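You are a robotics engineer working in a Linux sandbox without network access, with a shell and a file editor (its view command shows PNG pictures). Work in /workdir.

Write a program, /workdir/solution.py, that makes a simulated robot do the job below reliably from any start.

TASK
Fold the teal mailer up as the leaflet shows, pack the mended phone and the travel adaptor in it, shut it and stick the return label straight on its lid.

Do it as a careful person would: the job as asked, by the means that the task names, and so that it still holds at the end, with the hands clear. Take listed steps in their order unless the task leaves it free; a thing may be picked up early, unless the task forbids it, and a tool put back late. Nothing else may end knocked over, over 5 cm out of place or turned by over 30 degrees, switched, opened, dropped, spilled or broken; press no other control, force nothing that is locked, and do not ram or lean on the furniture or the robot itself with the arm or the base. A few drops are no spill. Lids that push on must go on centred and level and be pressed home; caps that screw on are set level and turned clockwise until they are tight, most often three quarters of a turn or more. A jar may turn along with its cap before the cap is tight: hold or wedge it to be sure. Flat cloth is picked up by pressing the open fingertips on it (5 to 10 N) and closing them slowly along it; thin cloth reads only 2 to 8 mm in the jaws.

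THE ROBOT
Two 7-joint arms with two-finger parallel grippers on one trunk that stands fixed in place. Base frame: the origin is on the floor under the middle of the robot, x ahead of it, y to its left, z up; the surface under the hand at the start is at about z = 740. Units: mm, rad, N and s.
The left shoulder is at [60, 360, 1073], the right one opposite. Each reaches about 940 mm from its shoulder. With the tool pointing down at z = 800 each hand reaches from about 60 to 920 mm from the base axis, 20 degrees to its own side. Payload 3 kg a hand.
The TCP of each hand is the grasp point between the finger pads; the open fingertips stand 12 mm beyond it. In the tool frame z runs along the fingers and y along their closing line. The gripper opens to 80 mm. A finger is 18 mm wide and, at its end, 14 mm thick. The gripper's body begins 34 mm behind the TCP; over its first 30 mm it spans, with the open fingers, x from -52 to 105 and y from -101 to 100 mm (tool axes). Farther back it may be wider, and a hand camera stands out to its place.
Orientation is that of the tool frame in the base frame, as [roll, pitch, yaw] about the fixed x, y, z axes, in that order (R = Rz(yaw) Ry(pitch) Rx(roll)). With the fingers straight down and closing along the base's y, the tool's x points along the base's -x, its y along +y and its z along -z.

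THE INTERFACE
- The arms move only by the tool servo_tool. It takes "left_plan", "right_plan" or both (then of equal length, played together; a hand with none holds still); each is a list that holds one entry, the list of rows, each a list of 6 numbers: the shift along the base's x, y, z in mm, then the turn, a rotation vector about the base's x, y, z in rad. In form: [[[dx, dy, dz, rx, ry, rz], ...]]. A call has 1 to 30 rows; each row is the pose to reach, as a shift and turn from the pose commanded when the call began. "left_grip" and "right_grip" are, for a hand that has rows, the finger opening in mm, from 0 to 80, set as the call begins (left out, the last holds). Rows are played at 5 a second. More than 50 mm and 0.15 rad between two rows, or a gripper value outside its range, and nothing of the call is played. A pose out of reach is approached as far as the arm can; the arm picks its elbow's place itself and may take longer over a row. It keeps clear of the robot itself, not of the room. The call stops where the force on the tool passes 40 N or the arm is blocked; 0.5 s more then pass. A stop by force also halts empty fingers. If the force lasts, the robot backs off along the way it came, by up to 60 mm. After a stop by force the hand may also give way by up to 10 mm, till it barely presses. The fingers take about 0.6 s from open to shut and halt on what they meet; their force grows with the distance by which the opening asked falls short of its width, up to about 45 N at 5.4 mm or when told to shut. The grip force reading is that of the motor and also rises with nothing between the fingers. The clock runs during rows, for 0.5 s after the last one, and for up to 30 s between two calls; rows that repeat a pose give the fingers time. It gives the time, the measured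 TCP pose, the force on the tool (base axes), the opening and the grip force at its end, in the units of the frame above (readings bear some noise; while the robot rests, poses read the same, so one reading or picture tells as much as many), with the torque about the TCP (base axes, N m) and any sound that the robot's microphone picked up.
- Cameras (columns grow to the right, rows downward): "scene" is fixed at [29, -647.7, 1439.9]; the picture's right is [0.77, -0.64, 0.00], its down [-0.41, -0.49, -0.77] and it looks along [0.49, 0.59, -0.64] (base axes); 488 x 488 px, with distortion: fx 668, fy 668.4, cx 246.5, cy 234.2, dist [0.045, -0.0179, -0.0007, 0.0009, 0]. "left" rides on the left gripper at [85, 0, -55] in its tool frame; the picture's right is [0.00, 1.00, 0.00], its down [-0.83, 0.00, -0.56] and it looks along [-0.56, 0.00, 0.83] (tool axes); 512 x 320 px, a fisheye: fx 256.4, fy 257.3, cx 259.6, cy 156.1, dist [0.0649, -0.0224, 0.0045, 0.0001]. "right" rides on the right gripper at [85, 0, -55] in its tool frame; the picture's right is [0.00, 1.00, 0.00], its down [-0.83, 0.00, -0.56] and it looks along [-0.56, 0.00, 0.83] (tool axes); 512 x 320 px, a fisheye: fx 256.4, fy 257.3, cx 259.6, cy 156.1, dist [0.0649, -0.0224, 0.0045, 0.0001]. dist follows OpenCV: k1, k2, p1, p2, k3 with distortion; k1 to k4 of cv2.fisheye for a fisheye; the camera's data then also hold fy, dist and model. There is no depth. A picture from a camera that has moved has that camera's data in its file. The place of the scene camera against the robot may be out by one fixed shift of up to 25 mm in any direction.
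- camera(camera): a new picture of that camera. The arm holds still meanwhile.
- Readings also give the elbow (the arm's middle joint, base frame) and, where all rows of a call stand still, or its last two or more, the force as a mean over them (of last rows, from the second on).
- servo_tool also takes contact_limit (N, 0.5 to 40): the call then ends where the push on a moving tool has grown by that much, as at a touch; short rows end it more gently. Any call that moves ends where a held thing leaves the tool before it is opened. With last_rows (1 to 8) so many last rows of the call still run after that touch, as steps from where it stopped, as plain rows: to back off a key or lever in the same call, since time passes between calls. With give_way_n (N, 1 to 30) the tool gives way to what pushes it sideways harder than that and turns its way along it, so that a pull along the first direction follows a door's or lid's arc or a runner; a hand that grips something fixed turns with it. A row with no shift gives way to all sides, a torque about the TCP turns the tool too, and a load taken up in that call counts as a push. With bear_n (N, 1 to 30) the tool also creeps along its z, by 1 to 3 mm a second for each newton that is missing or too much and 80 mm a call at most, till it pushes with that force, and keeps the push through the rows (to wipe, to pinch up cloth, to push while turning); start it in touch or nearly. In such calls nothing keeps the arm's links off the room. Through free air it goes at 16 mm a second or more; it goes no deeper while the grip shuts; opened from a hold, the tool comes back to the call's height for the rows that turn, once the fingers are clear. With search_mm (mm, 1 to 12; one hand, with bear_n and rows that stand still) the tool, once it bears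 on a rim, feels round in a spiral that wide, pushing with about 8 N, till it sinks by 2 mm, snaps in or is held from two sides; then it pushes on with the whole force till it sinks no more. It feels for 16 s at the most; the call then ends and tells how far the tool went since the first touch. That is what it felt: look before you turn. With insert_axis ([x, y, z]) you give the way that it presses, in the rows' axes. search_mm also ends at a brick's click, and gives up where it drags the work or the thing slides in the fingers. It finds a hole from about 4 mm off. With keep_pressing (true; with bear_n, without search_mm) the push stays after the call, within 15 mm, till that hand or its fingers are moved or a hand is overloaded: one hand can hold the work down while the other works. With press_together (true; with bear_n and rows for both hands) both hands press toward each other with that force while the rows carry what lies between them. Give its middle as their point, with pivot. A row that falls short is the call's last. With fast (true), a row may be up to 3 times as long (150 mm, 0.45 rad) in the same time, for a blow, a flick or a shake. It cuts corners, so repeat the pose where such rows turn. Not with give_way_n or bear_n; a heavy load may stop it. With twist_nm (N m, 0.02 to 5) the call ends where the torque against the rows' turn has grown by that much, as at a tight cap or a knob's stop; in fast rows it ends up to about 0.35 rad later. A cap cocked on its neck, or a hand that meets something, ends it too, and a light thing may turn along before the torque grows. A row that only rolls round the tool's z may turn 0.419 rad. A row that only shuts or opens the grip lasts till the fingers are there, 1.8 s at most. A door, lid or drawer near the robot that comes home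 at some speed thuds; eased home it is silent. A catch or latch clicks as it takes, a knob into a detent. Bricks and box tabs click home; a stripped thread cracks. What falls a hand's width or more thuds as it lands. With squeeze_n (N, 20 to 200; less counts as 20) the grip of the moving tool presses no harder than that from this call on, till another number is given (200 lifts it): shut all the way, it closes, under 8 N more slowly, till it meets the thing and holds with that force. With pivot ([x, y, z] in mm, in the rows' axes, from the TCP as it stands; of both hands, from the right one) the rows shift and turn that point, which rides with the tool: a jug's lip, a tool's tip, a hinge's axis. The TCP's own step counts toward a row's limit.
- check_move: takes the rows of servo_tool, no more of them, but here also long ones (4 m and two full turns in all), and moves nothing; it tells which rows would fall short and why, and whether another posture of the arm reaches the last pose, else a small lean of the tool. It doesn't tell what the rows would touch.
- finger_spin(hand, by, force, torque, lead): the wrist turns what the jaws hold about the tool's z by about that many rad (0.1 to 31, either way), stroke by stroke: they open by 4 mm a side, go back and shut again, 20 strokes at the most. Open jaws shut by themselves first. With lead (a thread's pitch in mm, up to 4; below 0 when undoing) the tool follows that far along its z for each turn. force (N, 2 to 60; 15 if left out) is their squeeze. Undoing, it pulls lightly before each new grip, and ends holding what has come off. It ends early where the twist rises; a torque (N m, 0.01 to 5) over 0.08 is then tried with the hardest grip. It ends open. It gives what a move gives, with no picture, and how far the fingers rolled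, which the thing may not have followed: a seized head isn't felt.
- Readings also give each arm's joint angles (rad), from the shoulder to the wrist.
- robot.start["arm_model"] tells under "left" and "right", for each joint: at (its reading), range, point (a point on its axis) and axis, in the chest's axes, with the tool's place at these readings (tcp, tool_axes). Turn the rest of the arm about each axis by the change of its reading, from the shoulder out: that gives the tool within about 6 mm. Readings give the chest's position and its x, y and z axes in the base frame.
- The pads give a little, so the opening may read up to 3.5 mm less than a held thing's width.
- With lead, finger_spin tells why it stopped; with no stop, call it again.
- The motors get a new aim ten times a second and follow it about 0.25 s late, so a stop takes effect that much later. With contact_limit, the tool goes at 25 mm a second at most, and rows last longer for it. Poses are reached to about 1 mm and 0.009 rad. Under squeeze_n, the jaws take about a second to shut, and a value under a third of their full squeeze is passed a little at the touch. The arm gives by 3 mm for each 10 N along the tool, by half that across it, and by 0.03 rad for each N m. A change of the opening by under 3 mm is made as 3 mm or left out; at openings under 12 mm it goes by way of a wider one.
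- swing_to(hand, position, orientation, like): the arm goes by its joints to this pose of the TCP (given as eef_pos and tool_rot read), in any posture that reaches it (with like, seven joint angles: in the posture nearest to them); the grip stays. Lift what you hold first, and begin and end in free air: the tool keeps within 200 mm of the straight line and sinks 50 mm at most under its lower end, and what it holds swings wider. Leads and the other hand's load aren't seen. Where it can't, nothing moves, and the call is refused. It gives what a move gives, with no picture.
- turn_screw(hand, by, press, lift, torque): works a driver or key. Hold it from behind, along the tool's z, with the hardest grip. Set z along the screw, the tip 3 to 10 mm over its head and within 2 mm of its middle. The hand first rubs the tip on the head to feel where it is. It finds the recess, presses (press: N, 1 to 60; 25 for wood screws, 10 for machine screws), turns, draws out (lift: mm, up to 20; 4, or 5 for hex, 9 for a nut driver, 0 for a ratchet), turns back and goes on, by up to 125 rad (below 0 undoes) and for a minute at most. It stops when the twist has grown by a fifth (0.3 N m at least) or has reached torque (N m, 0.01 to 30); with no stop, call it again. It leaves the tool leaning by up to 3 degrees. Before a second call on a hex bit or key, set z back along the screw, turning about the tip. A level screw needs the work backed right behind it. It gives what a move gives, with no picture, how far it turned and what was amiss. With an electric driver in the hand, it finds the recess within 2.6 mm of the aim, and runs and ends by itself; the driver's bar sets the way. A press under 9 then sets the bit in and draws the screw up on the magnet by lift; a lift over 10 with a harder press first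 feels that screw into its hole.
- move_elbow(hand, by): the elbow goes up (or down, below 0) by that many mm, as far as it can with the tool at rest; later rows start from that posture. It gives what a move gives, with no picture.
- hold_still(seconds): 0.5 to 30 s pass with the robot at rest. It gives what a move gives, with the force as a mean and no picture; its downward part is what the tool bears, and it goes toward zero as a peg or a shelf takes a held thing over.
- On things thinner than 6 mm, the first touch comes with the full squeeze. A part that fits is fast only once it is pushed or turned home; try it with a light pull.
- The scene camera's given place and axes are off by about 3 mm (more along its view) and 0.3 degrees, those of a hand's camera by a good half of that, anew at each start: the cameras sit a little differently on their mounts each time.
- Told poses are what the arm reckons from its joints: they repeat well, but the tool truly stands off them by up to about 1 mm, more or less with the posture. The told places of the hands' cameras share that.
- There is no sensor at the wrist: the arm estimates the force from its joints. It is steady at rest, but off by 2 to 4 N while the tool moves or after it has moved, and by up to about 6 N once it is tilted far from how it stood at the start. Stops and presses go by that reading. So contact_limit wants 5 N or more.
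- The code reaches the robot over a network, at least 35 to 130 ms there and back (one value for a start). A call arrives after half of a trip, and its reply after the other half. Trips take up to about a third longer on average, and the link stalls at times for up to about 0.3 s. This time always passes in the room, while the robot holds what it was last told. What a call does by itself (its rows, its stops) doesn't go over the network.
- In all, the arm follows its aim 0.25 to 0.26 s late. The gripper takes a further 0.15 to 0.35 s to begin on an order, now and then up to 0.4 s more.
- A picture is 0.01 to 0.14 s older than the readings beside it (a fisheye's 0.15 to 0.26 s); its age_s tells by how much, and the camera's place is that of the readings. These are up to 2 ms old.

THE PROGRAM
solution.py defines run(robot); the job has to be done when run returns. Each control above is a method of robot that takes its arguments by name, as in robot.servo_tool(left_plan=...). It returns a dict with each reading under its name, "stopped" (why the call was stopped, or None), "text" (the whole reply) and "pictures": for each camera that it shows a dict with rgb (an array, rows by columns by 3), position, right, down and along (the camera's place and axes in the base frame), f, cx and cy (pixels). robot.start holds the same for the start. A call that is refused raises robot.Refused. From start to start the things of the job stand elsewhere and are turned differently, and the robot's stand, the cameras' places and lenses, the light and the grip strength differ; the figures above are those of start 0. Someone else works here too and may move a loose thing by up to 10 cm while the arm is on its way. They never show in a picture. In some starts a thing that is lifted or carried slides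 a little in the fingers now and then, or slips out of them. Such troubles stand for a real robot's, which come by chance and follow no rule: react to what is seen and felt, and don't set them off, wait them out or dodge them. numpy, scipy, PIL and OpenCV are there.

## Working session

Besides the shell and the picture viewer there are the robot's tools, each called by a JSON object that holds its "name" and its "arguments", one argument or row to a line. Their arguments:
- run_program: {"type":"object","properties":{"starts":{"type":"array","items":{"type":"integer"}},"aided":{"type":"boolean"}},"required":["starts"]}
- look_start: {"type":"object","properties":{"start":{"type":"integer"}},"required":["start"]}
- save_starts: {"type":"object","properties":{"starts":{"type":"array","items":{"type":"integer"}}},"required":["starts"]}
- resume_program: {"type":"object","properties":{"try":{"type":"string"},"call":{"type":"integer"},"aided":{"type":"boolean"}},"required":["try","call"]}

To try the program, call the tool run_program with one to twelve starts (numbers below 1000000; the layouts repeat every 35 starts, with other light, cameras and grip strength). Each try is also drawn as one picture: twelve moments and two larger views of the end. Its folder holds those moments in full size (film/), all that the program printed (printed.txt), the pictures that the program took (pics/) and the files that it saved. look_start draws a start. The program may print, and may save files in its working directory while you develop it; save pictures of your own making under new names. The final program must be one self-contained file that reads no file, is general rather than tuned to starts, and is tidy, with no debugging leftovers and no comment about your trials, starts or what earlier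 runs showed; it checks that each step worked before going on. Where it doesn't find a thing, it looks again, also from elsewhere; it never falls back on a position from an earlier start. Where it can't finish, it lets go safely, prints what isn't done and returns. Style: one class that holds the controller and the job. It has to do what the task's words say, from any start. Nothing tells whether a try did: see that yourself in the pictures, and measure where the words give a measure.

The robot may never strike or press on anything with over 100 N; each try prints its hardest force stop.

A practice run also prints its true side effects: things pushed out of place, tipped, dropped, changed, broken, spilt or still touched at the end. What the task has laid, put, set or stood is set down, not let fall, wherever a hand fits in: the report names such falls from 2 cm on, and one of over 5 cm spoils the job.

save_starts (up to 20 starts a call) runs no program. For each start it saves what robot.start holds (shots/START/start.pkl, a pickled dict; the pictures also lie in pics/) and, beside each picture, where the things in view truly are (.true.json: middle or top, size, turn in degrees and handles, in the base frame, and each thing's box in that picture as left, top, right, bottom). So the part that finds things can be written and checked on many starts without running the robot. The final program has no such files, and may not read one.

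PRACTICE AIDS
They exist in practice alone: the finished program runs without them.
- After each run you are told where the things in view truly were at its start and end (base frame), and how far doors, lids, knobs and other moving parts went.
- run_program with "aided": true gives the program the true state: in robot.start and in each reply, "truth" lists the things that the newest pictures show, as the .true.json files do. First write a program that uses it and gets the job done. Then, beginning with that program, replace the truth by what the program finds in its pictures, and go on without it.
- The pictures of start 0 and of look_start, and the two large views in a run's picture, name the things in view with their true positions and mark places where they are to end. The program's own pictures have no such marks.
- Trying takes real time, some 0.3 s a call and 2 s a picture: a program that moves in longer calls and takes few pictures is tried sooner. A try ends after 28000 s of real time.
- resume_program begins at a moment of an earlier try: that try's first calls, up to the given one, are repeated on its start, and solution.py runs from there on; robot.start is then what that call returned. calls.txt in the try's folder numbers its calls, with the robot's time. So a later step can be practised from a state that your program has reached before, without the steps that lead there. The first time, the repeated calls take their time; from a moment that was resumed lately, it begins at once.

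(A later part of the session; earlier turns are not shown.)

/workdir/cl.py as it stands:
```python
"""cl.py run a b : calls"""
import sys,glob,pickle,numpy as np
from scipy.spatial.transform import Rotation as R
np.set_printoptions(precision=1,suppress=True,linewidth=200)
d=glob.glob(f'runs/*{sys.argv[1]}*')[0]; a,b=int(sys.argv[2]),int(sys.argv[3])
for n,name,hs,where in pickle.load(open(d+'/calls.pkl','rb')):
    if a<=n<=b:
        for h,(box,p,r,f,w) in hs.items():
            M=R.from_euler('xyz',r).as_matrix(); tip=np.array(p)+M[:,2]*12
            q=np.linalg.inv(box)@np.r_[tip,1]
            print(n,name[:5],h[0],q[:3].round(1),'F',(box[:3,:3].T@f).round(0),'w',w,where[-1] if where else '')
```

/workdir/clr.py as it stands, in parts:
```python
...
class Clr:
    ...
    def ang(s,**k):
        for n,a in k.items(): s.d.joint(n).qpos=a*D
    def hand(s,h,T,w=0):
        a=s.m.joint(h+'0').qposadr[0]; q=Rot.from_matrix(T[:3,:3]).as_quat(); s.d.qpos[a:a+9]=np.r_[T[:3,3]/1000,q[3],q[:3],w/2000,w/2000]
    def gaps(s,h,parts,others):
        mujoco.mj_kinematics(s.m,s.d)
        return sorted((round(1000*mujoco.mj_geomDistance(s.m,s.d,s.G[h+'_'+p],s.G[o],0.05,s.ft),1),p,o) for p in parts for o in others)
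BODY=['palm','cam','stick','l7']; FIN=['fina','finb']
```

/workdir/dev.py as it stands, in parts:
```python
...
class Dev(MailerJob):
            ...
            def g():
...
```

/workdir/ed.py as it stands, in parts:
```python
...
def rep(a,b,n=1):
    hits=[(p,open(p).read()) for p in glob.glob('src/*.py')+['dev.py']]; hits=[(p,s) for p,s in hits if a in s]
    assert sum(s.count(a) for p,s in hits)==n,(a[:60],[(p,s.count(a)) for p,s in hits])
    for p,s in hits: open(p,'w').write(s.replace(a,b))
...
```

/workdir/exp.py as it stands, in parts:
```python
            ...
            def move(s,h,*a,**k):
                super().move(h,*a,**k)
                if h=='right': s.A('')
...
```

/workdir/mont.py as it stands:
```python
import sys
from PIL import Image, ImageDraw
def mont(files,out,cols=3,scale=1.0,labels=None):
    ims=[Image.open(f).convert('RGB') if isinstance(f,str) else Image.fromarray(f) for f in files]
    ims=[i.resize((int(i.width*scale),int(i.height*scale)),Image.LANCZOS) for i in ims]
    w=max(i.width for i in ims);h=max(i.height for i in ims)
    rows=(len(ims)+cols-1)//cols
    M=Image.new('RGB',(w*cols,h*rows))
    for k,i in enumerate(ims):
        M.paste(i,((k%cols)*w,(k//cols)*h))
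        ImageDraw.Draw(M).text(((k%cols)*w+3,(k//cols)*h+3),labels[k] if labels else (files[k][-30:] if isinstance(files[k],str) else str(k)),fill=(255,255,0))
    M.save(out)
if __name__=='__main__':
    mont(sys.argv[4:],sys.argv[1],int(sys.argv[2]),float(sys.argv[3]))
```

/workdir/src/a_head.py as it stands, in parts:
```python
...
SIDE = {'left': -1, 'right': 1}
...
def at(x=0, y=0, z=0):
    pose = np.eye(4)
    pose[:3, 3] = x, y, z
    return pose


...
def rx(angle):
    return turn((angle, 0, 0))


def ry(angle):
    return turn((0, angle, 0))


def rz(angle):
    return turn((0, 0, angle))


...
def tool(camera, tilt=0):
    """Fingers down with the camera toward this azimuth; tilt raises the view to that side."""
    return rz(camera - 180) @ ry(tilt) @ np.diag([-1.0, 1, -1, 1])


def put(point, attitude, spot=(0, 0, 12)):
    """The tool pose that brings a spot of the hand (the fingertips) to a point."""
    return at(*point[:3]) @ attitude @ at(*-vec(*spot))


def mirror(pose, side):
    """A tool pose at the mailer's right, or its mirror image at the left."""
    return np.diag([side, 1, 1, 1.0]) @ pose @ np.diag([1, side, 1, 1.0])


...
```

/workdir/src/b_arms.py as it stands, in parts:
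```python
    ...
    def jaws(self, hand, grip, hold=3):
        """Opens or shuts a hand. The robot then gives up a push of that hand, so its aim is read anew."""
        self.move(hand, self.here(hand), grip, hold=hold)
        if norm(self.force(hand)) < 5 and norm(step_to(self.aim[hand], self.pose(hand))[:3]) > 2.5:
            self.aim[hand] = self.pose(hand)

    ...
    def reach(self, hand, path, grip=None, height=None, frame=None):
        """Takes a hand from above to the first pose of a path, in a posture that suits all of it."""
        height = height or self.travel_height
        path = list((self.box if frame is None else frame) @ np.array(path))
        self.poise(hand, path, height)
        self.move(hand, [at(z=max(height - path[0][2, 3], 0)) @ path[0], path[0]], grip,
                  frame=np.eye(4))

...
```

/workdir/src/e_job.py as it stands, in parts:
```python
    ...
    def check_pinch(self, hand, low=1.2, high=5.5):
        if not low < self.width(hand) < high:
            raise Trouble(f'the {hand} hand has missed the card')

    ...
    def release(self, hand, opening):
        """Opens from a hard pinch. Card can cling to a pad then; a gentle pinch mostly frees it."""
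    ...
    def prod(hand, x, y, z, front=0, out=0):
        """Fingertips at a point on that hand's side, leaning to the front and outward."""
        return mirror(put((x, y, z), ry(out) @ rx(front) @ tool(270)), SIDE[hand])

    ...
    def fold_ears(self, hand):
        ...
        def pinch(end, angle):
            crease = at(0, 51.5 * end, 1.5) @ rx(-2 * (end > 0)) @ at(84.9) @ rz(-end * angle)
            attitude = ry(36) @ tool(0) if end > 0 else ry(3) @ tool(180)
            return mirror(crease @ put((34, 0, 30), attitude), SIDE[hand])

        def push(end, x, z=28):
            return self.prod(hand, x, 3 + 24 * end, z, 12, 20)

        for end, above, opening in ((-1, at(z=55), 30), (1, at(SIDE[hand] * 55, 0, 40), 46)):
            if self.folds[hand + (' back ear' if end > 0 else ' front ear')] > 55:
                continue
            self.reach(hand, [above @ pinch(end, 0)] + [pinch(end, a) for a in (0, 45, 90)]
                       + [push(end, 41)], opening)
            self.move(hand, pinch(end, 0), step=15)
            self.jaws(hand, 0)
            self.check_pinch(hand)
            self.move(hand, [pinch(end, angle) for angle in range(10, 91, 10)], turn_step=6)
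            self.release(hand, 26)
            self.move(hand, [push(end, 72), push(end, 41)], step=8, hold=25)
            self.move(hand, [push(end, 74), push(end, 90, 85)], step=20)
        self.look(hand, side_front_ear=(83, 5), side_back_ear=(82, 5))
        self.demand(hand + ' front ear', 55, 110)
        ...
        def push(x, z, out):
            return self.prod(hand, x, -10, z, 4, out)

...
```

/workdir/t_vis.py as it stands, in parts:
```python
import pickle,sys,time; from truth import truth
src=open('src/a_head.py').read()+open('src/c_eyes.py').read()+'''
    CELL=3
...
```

```bash
cd /workdir && cat src/d_scene.py; cat mk2.py; cat dev.py
```

```text
    # ---------------------------------------------------------------- the table

    def look_down(self, places, tilt=22, height=1110):
        """Pictures from high above; places gives x, y and the camera's azimuth for each hand."""
        poses = {}
        for hand, (x, y, azimuth) in places.items():
            shoulder = vec(60, -360 * SIDE[hand])
            out = vec(x, y) - shoulder
            poses[hand] = at(*shoulder + out * min(1, 670 / norm(out)), height) @ tool(azimuth, tilt)
            self.rise(hand, 950)
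        self.go(poses, dict.fromkeys(places, 80), frame=np.eye(4))
        return [self.picture(hand) for hand in places]

    def overview(self, x=500, y=20):
        return self.look_down({hand: (x, y - side * 220, 180) for hand, side in SIDE.items()})

    def locate_blank(self):
        """Looks for the flat blank from above it, then from other places."""
        x, y, _ = apply(self.box, vec(0, 42, 0))
        for place in ((np.clip(x - 40, 440, 620), np.clip(y, -60, 160)), (500, 20), (600, 60)):
            pose = self.find_blank(self.overview(*place))
            if pose is not None:
                self.box = pose
                return
        raise Trouble('the blank is not to be seen')

    def survey(self):
        """Finds everything on the table and tunes the cameras."""
        self.box = at(540, 20, self.TABLE)
        self.locate_blank()
        x, y, _ = apply(self.box, vec(0, 42, 0))
        x, views = np.clip(x, 480, 620), []
        for places in ({'left': (x, y + 50, 100), 'right': (600, min(y - 400, -300), 260)},
                       {'left': (x - 40, y + 20, 180), 'right': (470, min(y - 400, -300), 180)},
                       {'left': (x, y - 20, 250), 'right': (470, min(y - 450, -350), 180)},
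                       {'left': (470, max(y + 450, 400), 180), 'right': (x, y + 20, 110)},
                       {'left': (600, max(y + 400, 400), 100), 'right': (x, y - 50, 260)}):
            views += self.look_down(places, 20, 1080)
        self.calibrate(views)
        views += self.overview()
        self.map_table(views)

    def map_table(self, views):
        """Finds the table's ends, the loose things, and how much room there is toward the back."""
        x, y = self.grid[:, 0, 0], self.grid[0, :, 1]
        plain = np.nan_to_num(self.chart(views, 'bright', 0) + 2 * self.chart(views, 'orange', 0))

        def step_in(values, places, low, high):
            change = np.convolve(values, (1, 1, 0, -1, -1), 'same')
            peak = np.argmax(change * (places > low) * (places < high))
            weights = np.maximum(change[peak - 2:peak + 3], 0) ** 2
            return np.average(places[peak - 2:peak + 3], weights=weights + 1e-9)

        self.edge = step_in(np.percentile(plain[:, np.abs(y) < 420], 60, axis=1), x, 260, 560)
        self.end = step_in(-np.median(plain[np.abs(x - self.edge - 220) < 200], 0), y, 380, 740)
        self.top = (self.grid[..., 0] > self.edge + 6) & (self.grid[..., 1] < self.end - 6)
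        self.room = np.where(self.grid[..., 0] < 900, 99.0, 0)
        for name in ('label', 'phone', 'adaptor'):
            self.things[name] = self.seek(name, views)
        known = self.distance_from(self.occupied(list(self.things), blank=True)) < 24
        busy = np.fmin.reduce([self.chart([view], 'busy', 0) for view in views])
        blocked = ~(busy < 0.012) & ~known & (y < self.end - 24) & (x > self.edge + 300)[:, None]
        blocked = cv2.morphologyEx(blocked.astype(np.uint8), cv2.MORPH_OPEN,
                                   np.ones((1, 6), np.uint8))
        blocked = np.maximum.accumulate(blocked) > 0
        self.room = self.distance_from(blocked) - self.distance_from(~blocked)

    def footprint(self, name):
        """The pose and half sizes of the rectangle that a thing takes; the label's is its feeder's."""
        if name == 'label':
            return self.things[name] @ at(y=39), vec(60, 72)
        return self.things[name], THINGS[name][0]

    def occupied(self, names, blank=False):
        mask = np.zeros(self.grid.shape[:2], np.uint8)
        for face in self.mailer_faces(self.box, self.folds) if blank else ():
            cells = (face[:, :2] - self.grid[0, 0]) / self.CELL
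            cv2.fillPoly(mask, [cells[:, ::-1].round().astype(np.int32)], 1)
        for name in names:
            mask |= gap(self.grid, *self.footprint(name)) < 0
        return mask > 0

    def distance_from(self, mask):
        return cv2.distanceTransform((~mask).astype(np.uint8), cv2.DIST_L2, 5) * self.CELL

    def clearance(self, points, names):
        """How far points are from the named things and from what stands at the back."""
        cells = np.moveaxis((points - self.grid[0, 0]) / self.CELL, -1, 0)
        return np.min([map_coordinates(self.room, cells, order=1, mode='nearest')]
                      + [gap(points, *self.footprint(name)) for name in names], 0)

    def spot(self, name, views):
        """Where a loose thing lies on the table in these views, or None."""
        within = self.room > 0
        if name != 'label':
            others = [other for other in self.things if other != name]
            within &= self.top & (self.distance_from(self.occupied(others)) > 3)
        return self.find_thing(name, views, within=within)

    def seek(self, name, views):
        """Finds a loose thing in the views, or else in new ones from other places."""
        hand = 'right' if name == 'label' else 'left'
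        for x, y in ((560, 300), (680, 250), (460, 420), (680, 450), (560, 100), (None, None)):
            pose = self.spot(name, views)
            if pose is not None:
                return pose
            if x is not None:
                self.reach(hand, [at(x, -SIDE[hand] * y, 1060) @ tool(180, 20)], 80, frame=np.eye(4))
                views = [self.picture(hand)]
        raise Trouble(f'the {name} is not to be seen')

    # ---------------------------------------------------------------- the phone and the adaptor

    def best_grip(self, name, grips, onward):
        """Of grips (in a thing's frame), the one with the most room for fingers, hand and arm."""
        others = [other for other in ('phone', 'adaptor') if other != name and other in self.things]
        half = self.width_of(name) / 2

        def worth(grip):
            pose = self.things[name] @ grip
            fingers = apply(pose, raised(loop(rect(-10, 10, -half - 26, half + 26)), 0))[:, :2]
            body = apply(pose, raised(loop(HAND), -34))[:, :2]
            return (min(self.clearance(fingers, others).min(), 10) / 10
                    + min(self.clearance(body, ['label']).min(), 0) / 100
                    + self.postures_for('left', [pose @ at(z=-150), pose] + onward(grip))[0][1])

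        return max(grips, key=worth)

    @staticmethod
    def width_of(name):
        return 2 * THINGS[name][0][0] + 2

    def pick(self, name, grips, onward):
        """Takes a thing with the left hand and lifts it; gives the grip in the thing's frame.

        onward(grip) is the way that the hand is to go with it.
        """
        hand, world = 'left', np.eye(4)
        for _ in range(6):
            grip = self.best_grip(name, grips, onward)
            pose = self.things[name] @ grip
            self.reach(hand, [at(z=110) @ pose, pose, at(z=80) @ pose] + onward(grip), 80,
                       frame=world)
            for above in (110, 32):
                self.move(hand, at(z=above) @ self.things[name] @ grip, frame=world)
                views = [self.picture(hand)]
                seen = self.fit_thing(name, views, self.things[name])
                if seen is None:
                    self.things[name] = self.seek(name, views)
                    break
                self.things[name] = seen
            else:
                pose = self.things[name] @ grip
                self.move(hand, pose, min(self.width_of(name) + 22, 80), step=6, frame=world,
                          contact_limit=12)
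                if not self.last['stopped']:
                    self.jaws(hand, 0)
                    self.lift(hand, 12, step=6)
                    if abs(self.width(hand) - self.width_of(name) + 2) < 6:
                        return grip
                    self.lift(hand, -12, step=6, contact_limit=8)
                self.jaws(hand, 80)
                self.lift(hand, 130)
                self.things[name] = self.seek(name, [self.picture(hand)])
        raise Trouble(f'the {name} could not be gripped')

    def carry_thing(self, name, grips, onward):
        """Picks a thing up and takes it along its way, anew if it slips out."""
        for _ in range(4):
            grip = self.pick(name, grips, onward)
            way = onward(grip)
            try:
                self.move('left', [at(z=30) @ self.aim['left']] + way[:-1], step=30,
                          frame=np.eye(4), load=True)
                self.move('left', way[-1], step=7, frame=np.eye(4), load=True)
            except Trouble:
                self.jaws('left', 0)
                if self.width('left') > 10:
                    raise
            if self.width('left') > 10:
                self.jaws('left', self.width_of(name) + 6, 4)
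                self.lift('left', 90)
                return
            self.rise('left', 950)
            self.things[name] = self.seek(name, [self.picture('left')])
        raise Trouble(f'the {name} keeps slipping out')

    def lay_out(self):
        """Chooses where to fold: clear of the feeder, for work from the left and from the right."""
        pose, half = self.footprint('label')
        feeder = apply(pose, loop(rect(-half[0], half[0], -half[1], half[1])))
        self.left_line = max(80, feeder[:, 1].max() + 255)
        self.right_line = max(140, self.left_line, *(feeder[feeder[:, 0] < 640, 1] + 390))
        self.turn_spot = vec(self.edge + 170, max(self.left_line, 100))

    def work_area(self):
        """The distance of each place on the table from what the folding sweeps."""
        x, y = np.moveaxis(self.grid, -1, 0)
        folding = (x < 630) & (y < max(self.right_line + 235, self.left_line + 345))
        turning = norm(self.grid - self.turn_spot, axis=-1) < 250
        return self.distance_from(folding | turning | (y < self.right_line + 140))

    def park(self, name):
        """Moves a thing out of the way of the folding, if it lies in it."""
        half, work = THINGS[name][0], self.work_area()
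        if work[self.occupied([name])].min() > 12:
            return
        others = [other for other in self.things if other != name]
        x, y = np.moveaxis(self.grid, -1, 0)
        rooms = ((work, 20), (self.distance_from(~self.top), 30), (self.room, 70),
                 (self.distance_from(self.occupied([], blank=True)), 25),
                 (self.distance_from(self.occupied(others)), 45))
        ease = np.min([distance - wanted for distance, wanted in rooms], 0)
        ease = np.minimum(ease, 800 - np.hypot(x - 60, y - 360)).astype(np.float32)
        choices = []
        for yaw, size in ((0, half), (90, half[::-1])):
            least = cv2.erode(ease, np.ones((2 * size / self.CELL + 1).astype(int), np.uint8))
            score = np.minimum(least, 10) + (x + y) / 100
            choices.append((score.max(), flat(*self.grid.reshape(-1, 2)[score.argmax()], yaw)))
        goal = at(z=self.TABLE) @ max(choices, key=lambda choice: choice[0])[1]

        def onward(grip):
            end = min((goal @ rz(a) @ grip for a in (0, 180)), key=lambda end: (
                abs(yaw_of(end) % 360 - 150)
                + abs(yaw_of(end) % 360 - yaw_of(self.things[name] @ grip) % 360) / 2))
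            middle = between(self.things[name] @ grip, end, 0.5)
            return [at(z=42) @ middle, at(z=42) @ end, at(z=8) @ end, at(z=0.5) @ end]

        grips = [put((0, along, 5), tool(azimuth)) for azimuth in (90, 270)
                 for along in ((0, -35, 35) if name == 'phone' else (0,))]
        if name == 'adaptor':
            grips += [put((0, 0, 5), tool(azimuth)) for azimuth in (0, 180)]
        self.carry_thing(name, grips, onward)
        self.things[name] = self.seek(name, [self.picture('left')])

    # ---------------------------------------------------------------- bringing the blank

    @staticmethod
    def nook(x, y, camera, slack, z=0):
        """Shut fingertips standing in an inner corner of the blank's outline."""
        hx, hy = (8.8, 13) if camera % 180 == 0 else (13, 8.8)
        return put((x + np.sign(x) * (hx + slack), y + np.sign(y) * (hy + slack), z), tool(camera))

    def nooks_for(self, poses):
        """Two opposite inner corners by which the hands can slide the blank through the poses."""
        gaps = self.clearance(apply(poses, BLANK[::3]), self.things).min(1)
        if gaps.min() < min(10, gaps[0] - 1):
            return None
        best, widest = None, 130
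        for side, (x, y) in product((1, -1), ((-132, 53), (-78, 206))):
            corners = sorted([(side * 132, -53), (side * x, y)],
                             key=lambda corner: -apply(poses[4], vec(*corner))[1])
            plan, tips = {}, []
            for hand, corner in zip(SIDE, corners):
                for camera in sorted((0, 90, 180, 270), key=lambda camera: abs(wrap(
                        yaw_of(poses[4]) + camera - 180 - 10 * SIDE[hand])))[:2]:
                    path = poses @ self.nook(*corner, camera, 6)
                    places = path[:, :2, 3]
                    stretch = norm(places - (60, -360 * SIDE[hand]), axis=1)
                    if (np.abs(wrap(yaw_of(path) - 180 - 20 * SIDE[hand])).max() < 100
                            and 340 < stretch.min() and stretch.max() < 790
                            and places[:, 0].min() > self.edge + 3
                            and self.clearance(places, self.things).min() > 26
                            and self.clearance(apply(path, loop(HAND, 25)), ['label']).min() > -15
                            and gap(apply(path, loop(HAND, 25)), *self.footprint('label')).min() > 10):
                        plan[hand] = (*corner, camera)
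                        tips.append(places)
                        break
            if len(plan) == 2 and (tips[0] - tips[1])[:, 1].min() > widest:
                best, widest = plan, (tips[0] - tips[1])[:, 1].min()
        return best

    def next_stroke(self, goal):
        """The first of the fewest strokes that slide the blank to the goal: nooks and poses."""
        middle = at(y=42)
        start, goal = self.box @ middle, goal @ middle
        target = (*goal[:2, 3], 0)
        places = [target[:2]] + [tuple(self.turn_spot + shift)
                                 for shift in product((-35, 0, 35, 70), (-50, 0, 50))]
        queue, done = [], set()

        def branch(state, strokes, first):
            for place, rest in product(places + [state[:2]], range(-165, 181, 15)):
                if abs(wrap(rest - state[2])) <= 95 and (*place, rest) != state:
                    away = 0 if (*place, rest) == target else 0.6 + abs(rest) / 60 + (
                        norm(place - self.turn_spot) / 400)
                    heappush(queue, (strokes + away, len(done), strokes, state, (*place, rest), first))

        firsts = []
        branch((*start[:2, 3], wrap(yaw_of(start) - yaw_of(goal))), 1, -1)
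        for _ in range(6000):
            if not queue:
                break
            _, _, strokes, a, b, first = heappop(queue)
            if b in done:
                continue
            ends = np.linspace(a, (*b[:2], a[2] + wrap(b[2] - a[2])), 9)
            poses = np.array([at(z=self.TABLE) @ flat(x, y, rest + yaw_of(goal)) @ inv(middle)
                              for x, y, rest in ends])
            plan = self.nooks_for(poses)
            if plan:
                if first < 0:
                    first = len(firsts)
                    firsts.append((plan, poses))
                if b == target:
                    return firsts[first]
                done.add(b)
                branch(b, strokes + 1, first)
        return None

    def tug(self):
        """Drags the blank toward the open part of the table, under open fingertips."""
        middle = apply(self.box, vec(0, 42, 0))
        way = self.turn_spot - middle[:2]
        way *= min(1, 120 / norm(way))
        hand = 'left' if middle[1] > 0 else 'right'
        grip, world = put(middle, tool(180 + 20 * SIDE[hand])), np.eye(4)
        self.home(OTHER[hand])
        self.reach(hand, [at(z=10) @ grip, at(*way) @ grip], 80, frame=world)
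        self.move(hand, at(z=3) @ grip, step=2, frame=world)
        self.move(hand, self.aim[hand], hold=6, bear_n=10, frame=world)
        self.move(hand, at(*way) @ self.aim[hand], step=12, bear_n=10, frame=world)
        self.box = at(*way) @ self.box

    def slide(self, plan, poses):
        """Slides the blank through the poses between fingertips that stand in two nooks."""
        def tips(slack, z):
            return {hand: self.nook(*corner, slack, z + low[hand]) for hand, corner in plan.items()}

        low = dict.fromkeys(SIDE, 0)
        for hand, tip in tips(1, 1).items():
            self.reach(hand, [self.box @ tips(7, 120)[hand], *poses[::2] @ tip], 0, frame=np.eye(4))
        self.go(tips(7, 8))
        if not self.measure([self.picture(hand) for hand in SIDE], {}):
            return
        self.go(tips(7, -0.7), step=2.5)
        low = {hand: self.pose(hand)[2, 3] - self.TABLE - 12 for hand in SIDE}
        self.go(tips(7, 1))
        self.go(tips(1, 1), step=4)
        self.go({hand: poses @ tip for hand, tip in tips(1, 1).items()}, step=20, turn_step=6,
                frame=np.eye(4))
        self.box = poses[-1]
        self.go({hand: [tips(5, 2)[hand], tips(5, 120)[hand]] for hand in SIDE})

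    def bring_blank(self):
        """Slides the blank round till its front wall reaches over the table's edge."""
        goal = at(self.edge + 79, self.left_line, self.TABLE) @ rz(-90)
        self.home('left')
        for _ in range(12):
            self.locate_blank()
            miss = np.abs(step_to(self.box, goal))
            if miss[0] < 4 and miss[1] < 12 and np.degrees(miss[5]) < 2:
                return
            stroke = self.next_stroke(goal)
            with suppress(Trouble):
                self.slide(*stroke) if stroke else self.tug()
            self.folds = {}
        raise Trouble('the blank does not come to the edge')

"""python3 mk2.py first last [run_folder [pklname]] : dev build"""
import sys,glob,pickle,base64,zlib
first,last=sys.argv[1:3]; src=''.join(open(f).read() for f in sorted(glob.glob('src/*.py'))); state=None
if len(sys.argv)>3:
    d=glob.glob(f'runs/*{sys.argv[3]}')[0]; raw=open(f'{d}/{sys.argv[4] if len(sys.argv)>4 else first}.pkl','rb').read()
    state=base64.b64encode(zlib.compress(raw)).decode(); print('resume',d.split('/')[1],'call',pickle.loads(raw)['n'],len(state))
open('solution.py','w').write(src+open('dev.py').read().replace('base64.b64decode(STATE)','__import__("zlib").decompress(base64.b64decode(STATE))')+f'\nFIRST,LAST={first!r},{last!r}\nSTATE={state!r}\n')

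import pickle,base64,traceback,os,time
np.set_printoptions(precision=1,suppress=True,linewidth=200)
LONG={'front':'front wall','back':'back wall','lid':'lid','flap':'tuck flap'}
for _h in SIDE: LONG.update({_h+' front ear':_h+' front ear',_h+' back ear':_h+' back ear',_h+' wing':_h+' lid wing',_h+' outer':_h+' outer wall',_h+' top':_h+' wall top',_h+' inner':_h+' inner wall'})
TRUE={'phone':'mended phone','adaptor':'travel adaptor','label':'return label'}
class Spy:
    def __init__(s,r,job): s.r=r; s.job=job; s.start=r.start; s.Refused=r.Refused
    def __getattr__(s,name):
        def call(**kw):
            j=s.job
            try: out=getattr(s.r,name)(**kw)
            except s.Refused as e: j.log('refused',name,str(e)[:80]); raise
            j.n+=1
            if name=='check_move': j.why=out['text'][:170]; return out
            for t in out.get('truth') or []: j.th[t['name']]=dict(t,n=j.n)
            ex=[l[:200] for l in out['text'].split('\n') if l and not l.startswith(('left_','right_','chest','clock','left joints allow','right joints allow','stops so'))]
            if name!='camera':
                if ex: j.log('#',ex)
                j.calls.append((j.n,name,{h:(j.box,out[h+'_eef_pos'],out[h+'_tool_rot'],out[h+'_ft_force'],out[h+'_width']) for h in SIDE if h+'_plan' in kw or kw.get('hand')==h},sys._getframe(1).f_back and [f.name+':'+str(f.lineno) for f in traceback.extract_stack() if f.name not in('go','move','call','run','jaws','lift')][-2:]))
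            return out
        return call
import sys
class Dev(MailerJob):
    def log(s,*a): print(f'[{s.n}]',*a,file=LOGF,flush=True)
    def view_of(s,hand,picture):
        v=super().view_of(hand,picture); v.raw=(hand,picture,s.last and {k:x for k,x in s.last.items() if k not in('pictures','truth','text')}); v.n=s.n; return v
    def keep(s,kind,views,**kw):
        pickle.dump(dict(kind=kind,step=s.step,views=[v.raw for v in views],box=s.box,folds=dict(s.folds),mount=dict(s.mount),truth=dict(s.th),things=dict(s.things),**kw),open(f'see_{s.n:03d}_{kind}.pkl','wb'))
    def err(s,P,name):
        t=s.th.get(name)
        if P is None or not t: return 'none'
        T=at(*t['centre'][:2],740)@rz(t['yaw']); d=inv(T)@P; m={'mended phone':180,'travel adaptor':90}.get(name,360)
        return '(%.1f %.1f %.1f)'%(*d[:2,3],(yaw_of(d)+m/2)%m-m/2)+('' if t['n']>=s.n-1 else 'old')
    def fit(s,*a,**k):
        r=super().fit(*a,**k); s.share=r[1]; return r
    def measure(s,views,doubts):
        s.keep('measure',views,doubts=doubts); e0=s.err(s.box,'teal mailer'); ok=super().measure(views,doubts); o=[]
        for n,l in LONG.items():
            t=s.th.get('teal mailer '+l)
            if t and t['n']>=s.n-1 and (abs(t['now']-s.folds.get(n,0))>4 or n in(doubts or {})): o.append(f"{n}={s.folds.get(n,0):.0f}/{t['now']:.0f}")
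        s.log('measure',ok,f'{max(s.shares):.2f}',s.shares[1:],e0,'->',s.err(s.box,'teal mailer'),*o); s.shares=[]; return ok
    def fit_mailer(s,*a):
        r=super().fit_mailer(*a); s.shares=getattr(s,'shares',[])+[round(float(r[0]),2)]; return r
    def find_blank(s,views):
        p=super().find_blank(views); s.log('blank',f'{s.share:.2f}',s.err(p,'teal mailer'),None if p is None else (p[:2,3],round(yaw_of(p)))); return p
    def calibrate(s,views):
        s.keep('calibrate',views); super().calibrate(views); s.log('calibrated',f'{s.share:.2f}',s.err(s.box,'teal mailer'),*[m[:3,3] for m in s.mount.values()])
    def map_table(s,views):
        s.keep('map',views); super().map_table(views); s.log('edge %.0f end %.0f'%(s.edge,s.end))
    def fit_thing(s,name,views,pose):
        if len(views)==1: s.keep(name,views,pose=pose)
        p=super().fit_thing(name,views,pose); s.log(name,f'{s.share:.2f}',s.err(p,TRUE[name]),pose[:2,3]); return p
    def label_offset(s,place):
        p=super().label_offset(place); s.log('label offset',f'{s.share:.2f}',p[:2,3],round(yaw_of(p),1),s.err(place@p,'return label')); return p
    def A(s,tag,cam='scene'):
        s.robot.camera(camera=cam); o=[]
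        for n,l in LONG.items():
            t=s.th.get('teal mailer '+l)
            if t and t['n']==s.n and abs(t['now'])>3: o.append(''.join(w[0] for w in n.split()).replace('f','F' if n=='front' else 'K' if n=='flap' else 'f')+'=%.1f'%t['now'])
        s.log(tag,*o,s.err(s.box,'teal mailer'),*[f"{h[0]}{apply(inv(s.box),apply(s.pose(h),vec(0,0,12)))} F{norm(s.force(h)):.0f} w{s.width(h):.0f}" for h in SIDE])
    def postures_for(s,hand,path):
        r=super().postures_for(hand,path)
        if r[0][1]<0.75 and sys._getframe(1).f_code.co_name=='poise': s.log('posture',hand,round(r[0][1],2))
        return r
    def can_follow(s,hand,path):
        r=super().can_follow(hand,path)
        if not r: s.log('cannot follow',s.why,[f.name+':'+str(f.lineno) for f in traceback.extract_stack() if f.name not in('poise','reach','can_follow')][-1])
        return r
    def stages(s):
        S=super().stages(); names=[f.__name__ for v in S.values() for f in v]; s.began=False
        if FIRST=='experiment': return {'experiment':[lambda: experiment(s)]}
        def wrapped(f):
            def g():
                n=f.__name__
                if not s.began and n!=FIRST: return
                s.began=True; s.step=n; s.save(n)
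                s.log('==',n,round(s.last['clock']),round(time.time()-T0))
                try: f()
                except Trouble as e:
                    s.log('TROUBLE',e,[f'{f.name}:{f.lineno}' for f in traceback.extract_tb(e.__traceback__)][1:4])
                    for c in('scene','left','right'): s.robot.camera(camera=c)
                    s.A('state'); raise
            return g
        keep=names[names.index(FIRST):names.index(LAST)+1]
        return {k:[wrapped(f) for f in v] for k,v in S.items() if any(f.__name__ in keep for f in v)}
    def recover(s):
        s.save('recover'); s.log('recover'); super().recover()
    def save(s,n):
        while os.path.exists(n+'.pkl'): n+='_'
        pickle.dump({n:v for n,v in s.__dict__.items() if n not in('robot','last','grid','calls','began')},open(n+'.pkl','wb'))
def run(robot):
    global LOGF,T0; LOGF=open('log.txt','w'); j=Dev(robot); j.n=0; j.th={}; j.step='start'; T0=time.time()
    if STATE: j.__dict__.update(pickle.loads(base64.b64decode(STATE)))
    j.robot=Spy(robot,j); j.calls=[]; j.last=robot.start; j.aim={h:j.pose(h) for h in SIDE} if FIRST=="experiment" else j.aim
    try: j.work(); j.save('end')
    finally: pickle.dump(j.calls,open('calls.pkl','wb'))
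```

```bash
cd /workdir && cat clr.py | head -60; grep -n -B3 -A12 TROUBLE runs/*140_start12/log.txt | cut -c1-260 | head -60
```

```text
"""static clearance of a hand against the card (offline model)"""
from sim import *
exec(''.join(open(f).read() for f in('ctl.py','arms.py','bring.py','job.py')))
class Clr:
    def __init__(s):
        s.m=build(-3000,KC,0.4,{}); s.d=mujoco.MjData(s.m); s.ft=np.zeros(6); s.G={s.m.geom(i).name:i for i in range(s.m.ngeom)}
        s.d.joint('base').qpos=[0,0,0.0015,1,0,0,0]; s.hand('left',at(0,0,2000)); s.hand('right',at(0,0,3000))
    def ang(s,**k):
        for n,a in k.items(): s.d.joint(n).qpos=a*D
    def hand(s,h,T,w=0):
        a=s.m.joint(h+'0').qposadr[0]; q=Rot.from_matrix(T[:3,:3]).as_quat(); s.d.qpos[a:a+9]=np.r_[T[:3,3]/1000,q[3],q[:3],w/2000,w/2000]
    def gaps(s,h,parts,others):
        mujoco.mj_kinematics(s.m,s.d)
        return sorted((round(1000*mujoco.mj_geomDistance(s.m,s.d,s.G[h+'_'+p],s.G[o],0.05,s.ft),1),p,o) for p in parts for o in others)
BODY=['palm','cam','stick','l7']; FIN=['fina','finb']
33-[191] == right_ears 290 619
34-[210] measure True 0.97 [] (2.5 0.0 0.0) -> (-1.1 1.4 -0.4)
35-[230] # ['stopped in row 10 (right hand): the force on the tool passed its limit at 40 N (the readings are from after the stop); the commanded pose is now the measured one']
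36:[230] TROUBLE stopped in row 10 (right hand): the force on the tool passed its limit at 40 N (the readings are from after the stop); the commanded pose is now the measured one ['right_ears:1274', 'fold_ears:1257', 'move:277']
37-[234] state F=89.5 b=86.9 lfe=83.5 lbe=85.1 lw=-4.6 rfe=78.3 rbe=46.9 rw=-4.5 (-1.1 0.4 -0.4) l[-50.6 -53.2  35. ] F2 w3 r[109.2  28.2  32.2] F2 w3
38-[234] recover
39-[241] measure True 0.79 [] (-1.1 0.4 -0.4) -> (-2.0 0.5 -0.2) front=89/89 back=76/76 lid=-2/-1 flap=1/0 left front ear=83/84 left back ear=83/85 left wing=-2/-5 left outer=1/0 left top=0/0 left inner=0/0 right front ear=5/78 right wing=-1/-4 right outer=1/0
40-[241] == right_ears 370 864
41-[247] measure True 0.81 [] (-1.5 1.0 0.0) -> (-0.6 1.7 -0.2) right front ear=6/78
42:[253] TROUBLE the right hand has missed the card ['right_ears:1274', 'fold_ears:1256', 'check_pinch:1087']
43-[257] state F=89.1 b=75.3 lfe=83.5 lbe=85.1 rfe=78.3 rbe=21.4 (-0.6 1.7 -0.2) l[-50.6 -53.7  35.6] F2 w3 r[118.6 -51.1  31.6] F1 w0
44-[257] recover
45-[264] measure True 0.84 [] (-1.6 1.7 -0.2) -> (-2.0 1.3 -0.1) front=89/89 back=76/75 lid=-2/-0 flap=1/0 left front ear=83/84 left back ear=84/85 left wing=-2/-4 left outer=1/0 left top=0/0 left inner=0/0 right front ear=9/78 right wing=-3/-4
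46-[264] == right_ears 397 936
47-[270] measure True 0.82 [] (-1.5 1.0 0.0) -> (-1.1 0.9 -0.2) right front ear=9/78
48:[276] TROUBLE the right hand has missed the card ['right_ears:1274', 'fold_ears:1256', 'check_pinch:1087']
49-[280] state F=89.1 b=74.6 lfe=83.5 lbe=85.1 rfe=78.3 rbe=21.4 (-1.1 0.9 -0.2) l[-50.5 -53.2  35.6] F2 w3 r[119.7 -51.3  31.5] F1 w0
```

```bash
cd /workdir && cat > t_ear.py <<'E'
from clr import *
c=Clr()
print([n for n in c.G if not n.startswith(('left_','right_'))][:60]); print([c.m.joint(i).name for i in range(c.m.njnt)][:30])
E
python3 t_ear.py; python3 cl.py 140_start12 222 231 | cut -c1-220
```

```text
['table', 'base', 'base-10', 'base-11', 'base-12', 'base10', 'base11', 'base12', 'F', 'lfe', 'rfe', 'B', 'L', 'K', 'lW', 'rW', 'lbe', 'rbe', 'lO', 'lT', 'lI', 'lItab', 'rO', 'rT', 'rI', 'rItab', 'phone', 'adaptor']
['base', 'F', 'lfe', 'rfe', 'B', 'L', 'K', 'lW', 'rW', 'lbe', 'rbe', 'lO', 'lT', 'lI', 'rO', 'rT', 'rI', 'left0', 'left1', 'left2', 'leftr', 'leftfa', 'leftfb', 'right0', 'right1', 'right2', 'rightr', 'rightfa', 'rightfb', 'phone']
222 servo r [ 47.7 -18.5  27.1] F [19. -0.  2.] w 26.2 fold_ears:1259
223 servo r [ 89.7 -21.3  85.2] F [-0. -0.  0.] w 25.9 fold_ears:1260
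224 servo r [ 89.6 -21.4 279.2] F [ 0. -0.  1.] w 25.9 rise:293
225 swing r [173.5  52.3 280.8] F [-0. -1.  1.] w 25.9 swing:377
227 servo r [174.4  52.9  71. ] F [-0.  1.  1.] w 46.1 reach:418
228 servo r [119.4  52.6  30.6] F [1. 0. 2.] w 46.1 fold_ears:1254
229 servo r [119.5  52.8  30.7] F [1. 0. 2.] w 2.6 fold_ears:1255
230 servo r [109.2  28.2  32.2] F [-1. -0.  1.] w 2.6 fold_ears:1257
```

```bash
cd /workdir && cat > t_ear.py <<'E'
from clr import *
c=Clr()
exec(open('src/a_head.py').read())
for z,tilt,al in((30,36,34),(35,36,34),(38,36,32),(35,30,34),(38,28,33)):
    o=[]
    for a in range(0,91,10):
        c.ang(F=89,B=87,rfe=80,rbe=a,lfe=83,lbe=83,L=0)
        T=at(0,51.5,1.5)@rx(-2)@at(84.9)@rz(-a)@put((al,0,z),ry(tilt)@tool(0))
        c.hand('right',T,2.6); g=c.gaps('right',BODY+FIN,['F','rfe','L','rW','B','rO'])[0]; o.append(f'{a}:{g[0]:.0f}{g[1][:3]}-{g[2]}')
    print(z,tilt,al,*o)
E
python3 t_ear.py; ls runs/*140_start12/pics | sed -n 1,200p | awk '/23[0-9]_/' | head
```

```text
Traceback (most recent call last):
  File "/workdir/t_ear.py", line 3, in <module>
    exec(open('src/a_head.py').read())
    ~~~~^^^^^^^^^^^^^^^^^^^^^^^^^^^^^^
  File "<string>", line 177
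    class MailerJob:
                    ^
IndentationError: expected an indented block after class definition on line 177
```

```bash
cd /workdir && sed -i "s|exec(open('src/a_head.py').read())|exec(open('src/a_head.py').read().split('class Trouble')[0])|" t_ear.py && python3 t_ear.py; ls runs/*140_start12/pics | tail -12
```

```text
30 36 34 0:11pal-rW 10:0fin-rW 20:14pal-rW 30:10pal-F 40:0fin-rO 50:0pal-F 60:0pal-F 70:0fin-rO 80:2fin-rfe 90:0pal-F
35 36 34 0:0fin-rO 10:10pal-rW 20:12pal-rW 30:0pal-rfe 40:0pal-rW 50:0fin-rW 60:3fin-rfe 70:0fin-rO 80:5fin-rfe 90:0fin-rO
38 36 32 0:0fin-L 10:7pal-rW 20:9pal-rW 30:13pal-rW 40:0fin-rW 50:0fin-rW 60:0fin-rfe 70:7fin-rfe 80:0fin-rO 90:8fin-rfe
35 30 34 0:2pal-rW 10:0fin-rO 20:4pal-rW 30:0fin-rW 40:9pal-F 50:9pal-F 60:0fin-rW 70:6fin-rfe 80:0fin-rfe 90:0fin-rW
38 28 33 0:-2pal-rW 10:-2pal-rW 20:0fin-rW 30:4pal-rW 40:0fin-rfe 50:0pal-F 60:8fin-rfe 70:9fin-rfe 80:10fin-rfe 90:10fin-rfe
302_right.json
302_right.png
308_right.json
308_right.png
316_scene.json
316_scene.png
317_left.json
317_left.png
318_right.json
318_right.png
319_scene.json
319_scene.png
```

```bash
cd /workdir && cat > t_ear.py <<'E'
from clr import *
c=Clr()
exec(open('src/a_head.py').read().split('class Trouble')[0])
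for z,tilt,al in((30,36,34),(33,36,34),(35,36,34),(37,37,33),(38,36,32)):
    for others in (['F'],['rfe'],['L','rW','B']):
      o=[]
      for a in range(0,91,10):
        best=[]
        for j in range(5):
            c.ang(F=89+j*.01,B=87,rfe=80+j*.013,rbe=a,lfe=83,lbe=83,L=j*.011)
            T=at(0,51.5,1.5)@rx(-2)@at(84.9)@rz(-a+j*.02)@put((al,0,z),ry(tilt)@tool(0))
            c.hand('right',T,2.6); best+=[g for g in c.gaps('right',BODY+FIN,others) if g[0]!=0]
        g=min(best); o.append(f'{g[0]:.0f}{g[1][0]}')
      print(z,tilt,al,others[0],*o)
E
python3 t_ear.py; python3 mont.py v/a.png 3 1 runs/*140_start12/pics/23[0-9]_*.png
```

```text
30 36 34 F 50c 35p 21p 10p 2p 0p 0p 1p 7p 15p
30 36 34 rfe 48f 35p 21p 12p 3p 2p 0f 1f 2f 2f
30 36 34 L 11p 12p 14p 17p 21p 26f 26f 26f 26f 26f
33 36 34 F 50c 36p 23p 13p 4p 3p 3p 4p 9p 16c
33 36 34 rfe 48f 36p 24p 14p 5p 4p 2f 2f 4f 3f
33 36 34 L 10p 11p 13p 16p 20p 26p 26f 26f 26f 26f
35 36 34 F 50c 38p 25p 15p 6p 5p 5p 6p 10p 16c
35 36 34 rfe 48f 38p 25p 16p 7p 6p 3f 4f 5f 5f
35 36 34 L 9p 10p 12p 15p 20p 25p 26f 26f 26f 26f
37 37 33 F 50c 38p 26p 16p 7p 6p 6p 7p 11p 15c
37 37 33 rfe 48f 38p 26p 16p 8p 8p 4f 5f 6f 6f
37 37 33 L 9p 10p 12p 15p 19p 25p 25f 25f 25f 25f
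38 36 32 F 50c 38p 26p 16p 8p 8p 8p 9p 14p 14c
38 36 32 rfe 47f 38p 27p 17p 9p 10p 6f 7f 8f 8f
38 36 32 L 7p 7p 9p 13p 17p 22p 24f 24f 24f 24fTraceback (most recent call last):
  File "/workdir/mont.py", line 14, in <module>
    mont(sys.argv[4:],sys.argv[1],int(sys.argv[2]),float(sys.argv[3]))
    ~~~~^^^^^^^^^^^^^^^^^^^^^^^^^^^^^^^^^^^^^^^^^^^^^^^^^^^^^^^^^^^^^^
  File "/workdir/mont.py", line 4, in mont
    ims=[Image.open(f).convert('RGB') if isinstance(f,str) else Image.fromarray(f) for f in files]
         ~~~~~~~~~~^^^
    fp = builtins.open(filename, "rb")
FileNotFoundError: [Errno 2] No such file or directory: 'runs/*140_start12/pics/23[0-9]_*.png'
```

View /workdir/v/a.png

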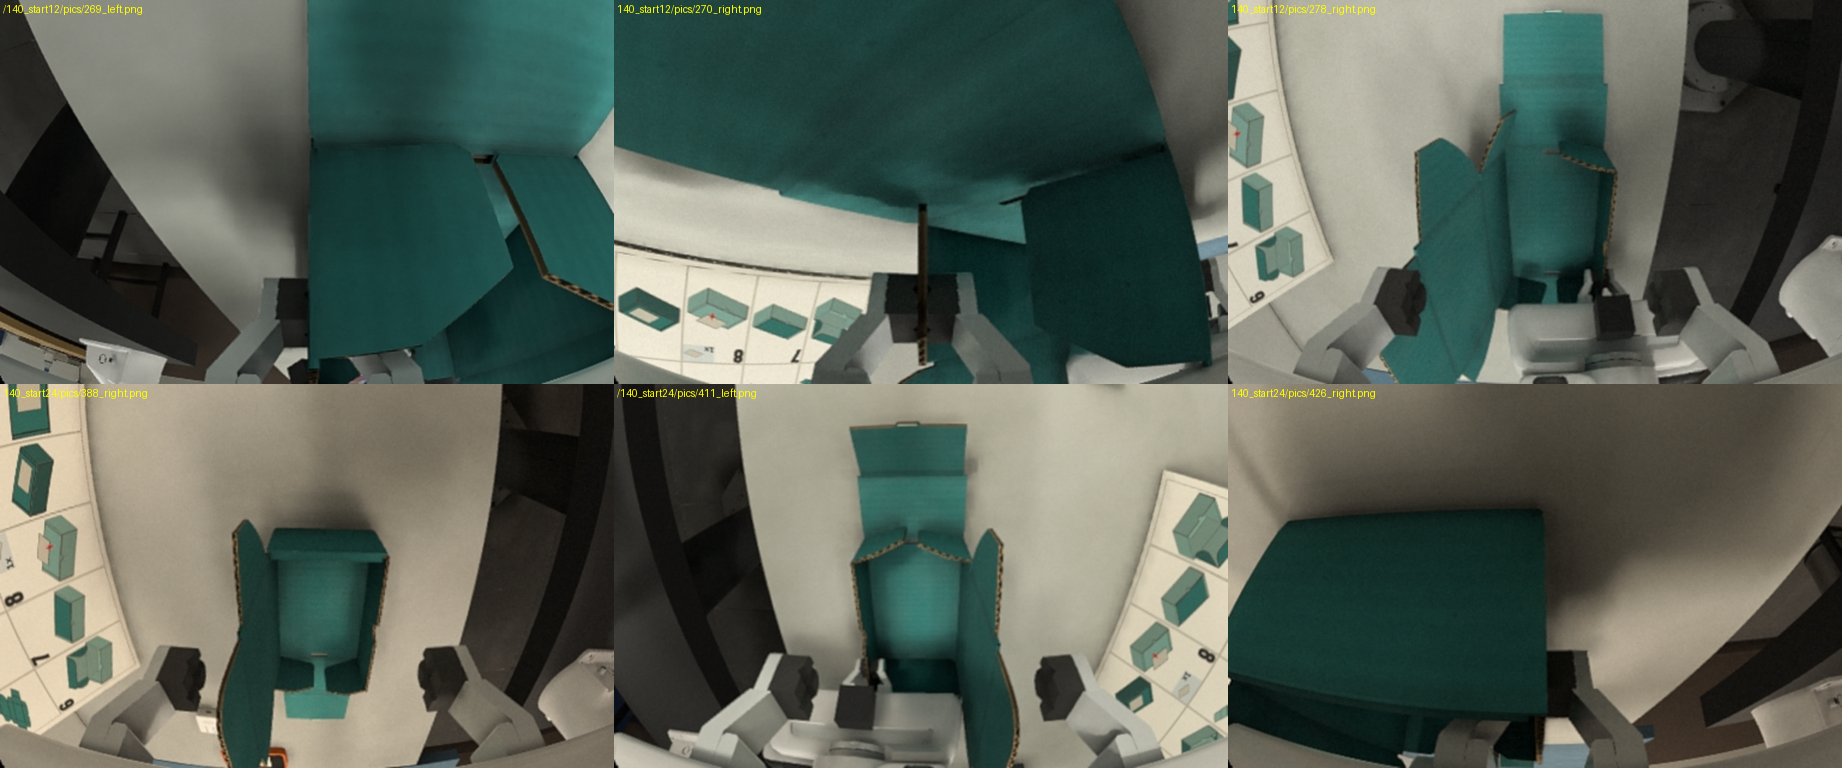

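```bash
cd /workdir && cp -r src src_bak2 && cat > e1.py <<'E'
exec(open('ed.py').read())
rep("""            attitude = ry(36) @ tool(0) if end > 0 else ry(3) @ tool(180)
            return mirror(crease @ put((34, 0, 30), attitude), SIDE[hand])
""","""            height, attitude = (35, ry(36) @ tool(0)) if end > 0 else (30, ry(3) @ tool(180))
            return mirror(crease @ put((34, 0, height), attitude), SIDE[hand])
""")
rep("""        def push(end, x, z=28):
            return self.prod(hand, x, 3 + 24 * end, z, 12, 20)

        for end, above, opening in ((-1, at(z=55), 30), (1, at(SIDE[hand] * 55, 0, 40), 46)):
            if self.folds[hand + (' back ear' if end > 0 else ' front ear')] > 55:
                continue
            self.reach(hand, [above @ pinch(end, 0)] + [pinch(end, a) for a in (0, 45, 90)]
                       + [push(end, 41)], opening)
            self.move(hand, pinch(end, 0), step=15)
            self.jaws(hand, 0)
            self.check_pinch(hand)
            self.move(hand, [pinch(end, angle) for angle in range(10, 91, 10)], turn_step=6)
            self.release(hand, 26)
            self.move(hand, [push(end, 72), push(end, 41)], step=8, hold=25)
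            self.move(hand, [push(end, 74), push(end, 90, 85)], step=20)
""","""        def push(end, *ways):
            return [self.on_ear(hand, end, *way) for way in ways]

        for ear, end, above, opening in ((hand + ' front ear', -1, at(z=55), 30),
                                         (hand + ' back ear', 1, at(SIDE[hand] * 55, 0, 40), 46)):
            if self.folds[ear] > 55:
                continue
            first = self.folds[ear] if self.folds[ear] > 12 else 0
            turns = [pinch(end, angle) for angle in np.linspace(first, 90, 10)]
            self.reach(hand, [above @ turns[0]] + turns[::3] + push(end, (41,)), opening)
            self.move(hand, turns[0], step=15)
            self.jaws(hand, 0)
            self.check_pinch(hand)
            self.folds[ear] = max(first, 20)
            self.move(hand, turns[1:], turn_step=6)
            self.release(hand, 26)
            self.move(hand, push(end, (72,), (41,)), step=8, hold=25)
            self.folds[ear] = 83
            self.move(hand, push(end, (74,), (90, 85)), step=20)
""")
E
cat ed.py
```

```text
"""helpers for editing src"""
import glob
def rep(a,b,n=1):
    hits=[(p,open(p).read()) for p in glob.glob('src/*.py')+['dev.py']]; hits=[(p,s) for p,s in hits if a in s]
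    assert sum(s.count(a) for p,s in hits)==n,(a[:60],[(p,s.count(a)) for p,s in hits])
    for p,s in hits: open(p,'w').write(s.replace(a,b))
def cut(a,b,new):
    """replace from a up to (not including) b"""
    hits=[(p,open(p).read()) for p in glob.glob('src/*.py')+['dev.py']]; hits=[(p,s) for p,s in hits if a in s]
    assert len(hits)==1 and hits[0][1].count(a)==1,(a,len(hits)); p,s=hits[0]; i=s.index(a); j=len(s) if b is None else s.index(b,i+1); open(p,'w').write(s[:i]+new+s[j:])
```

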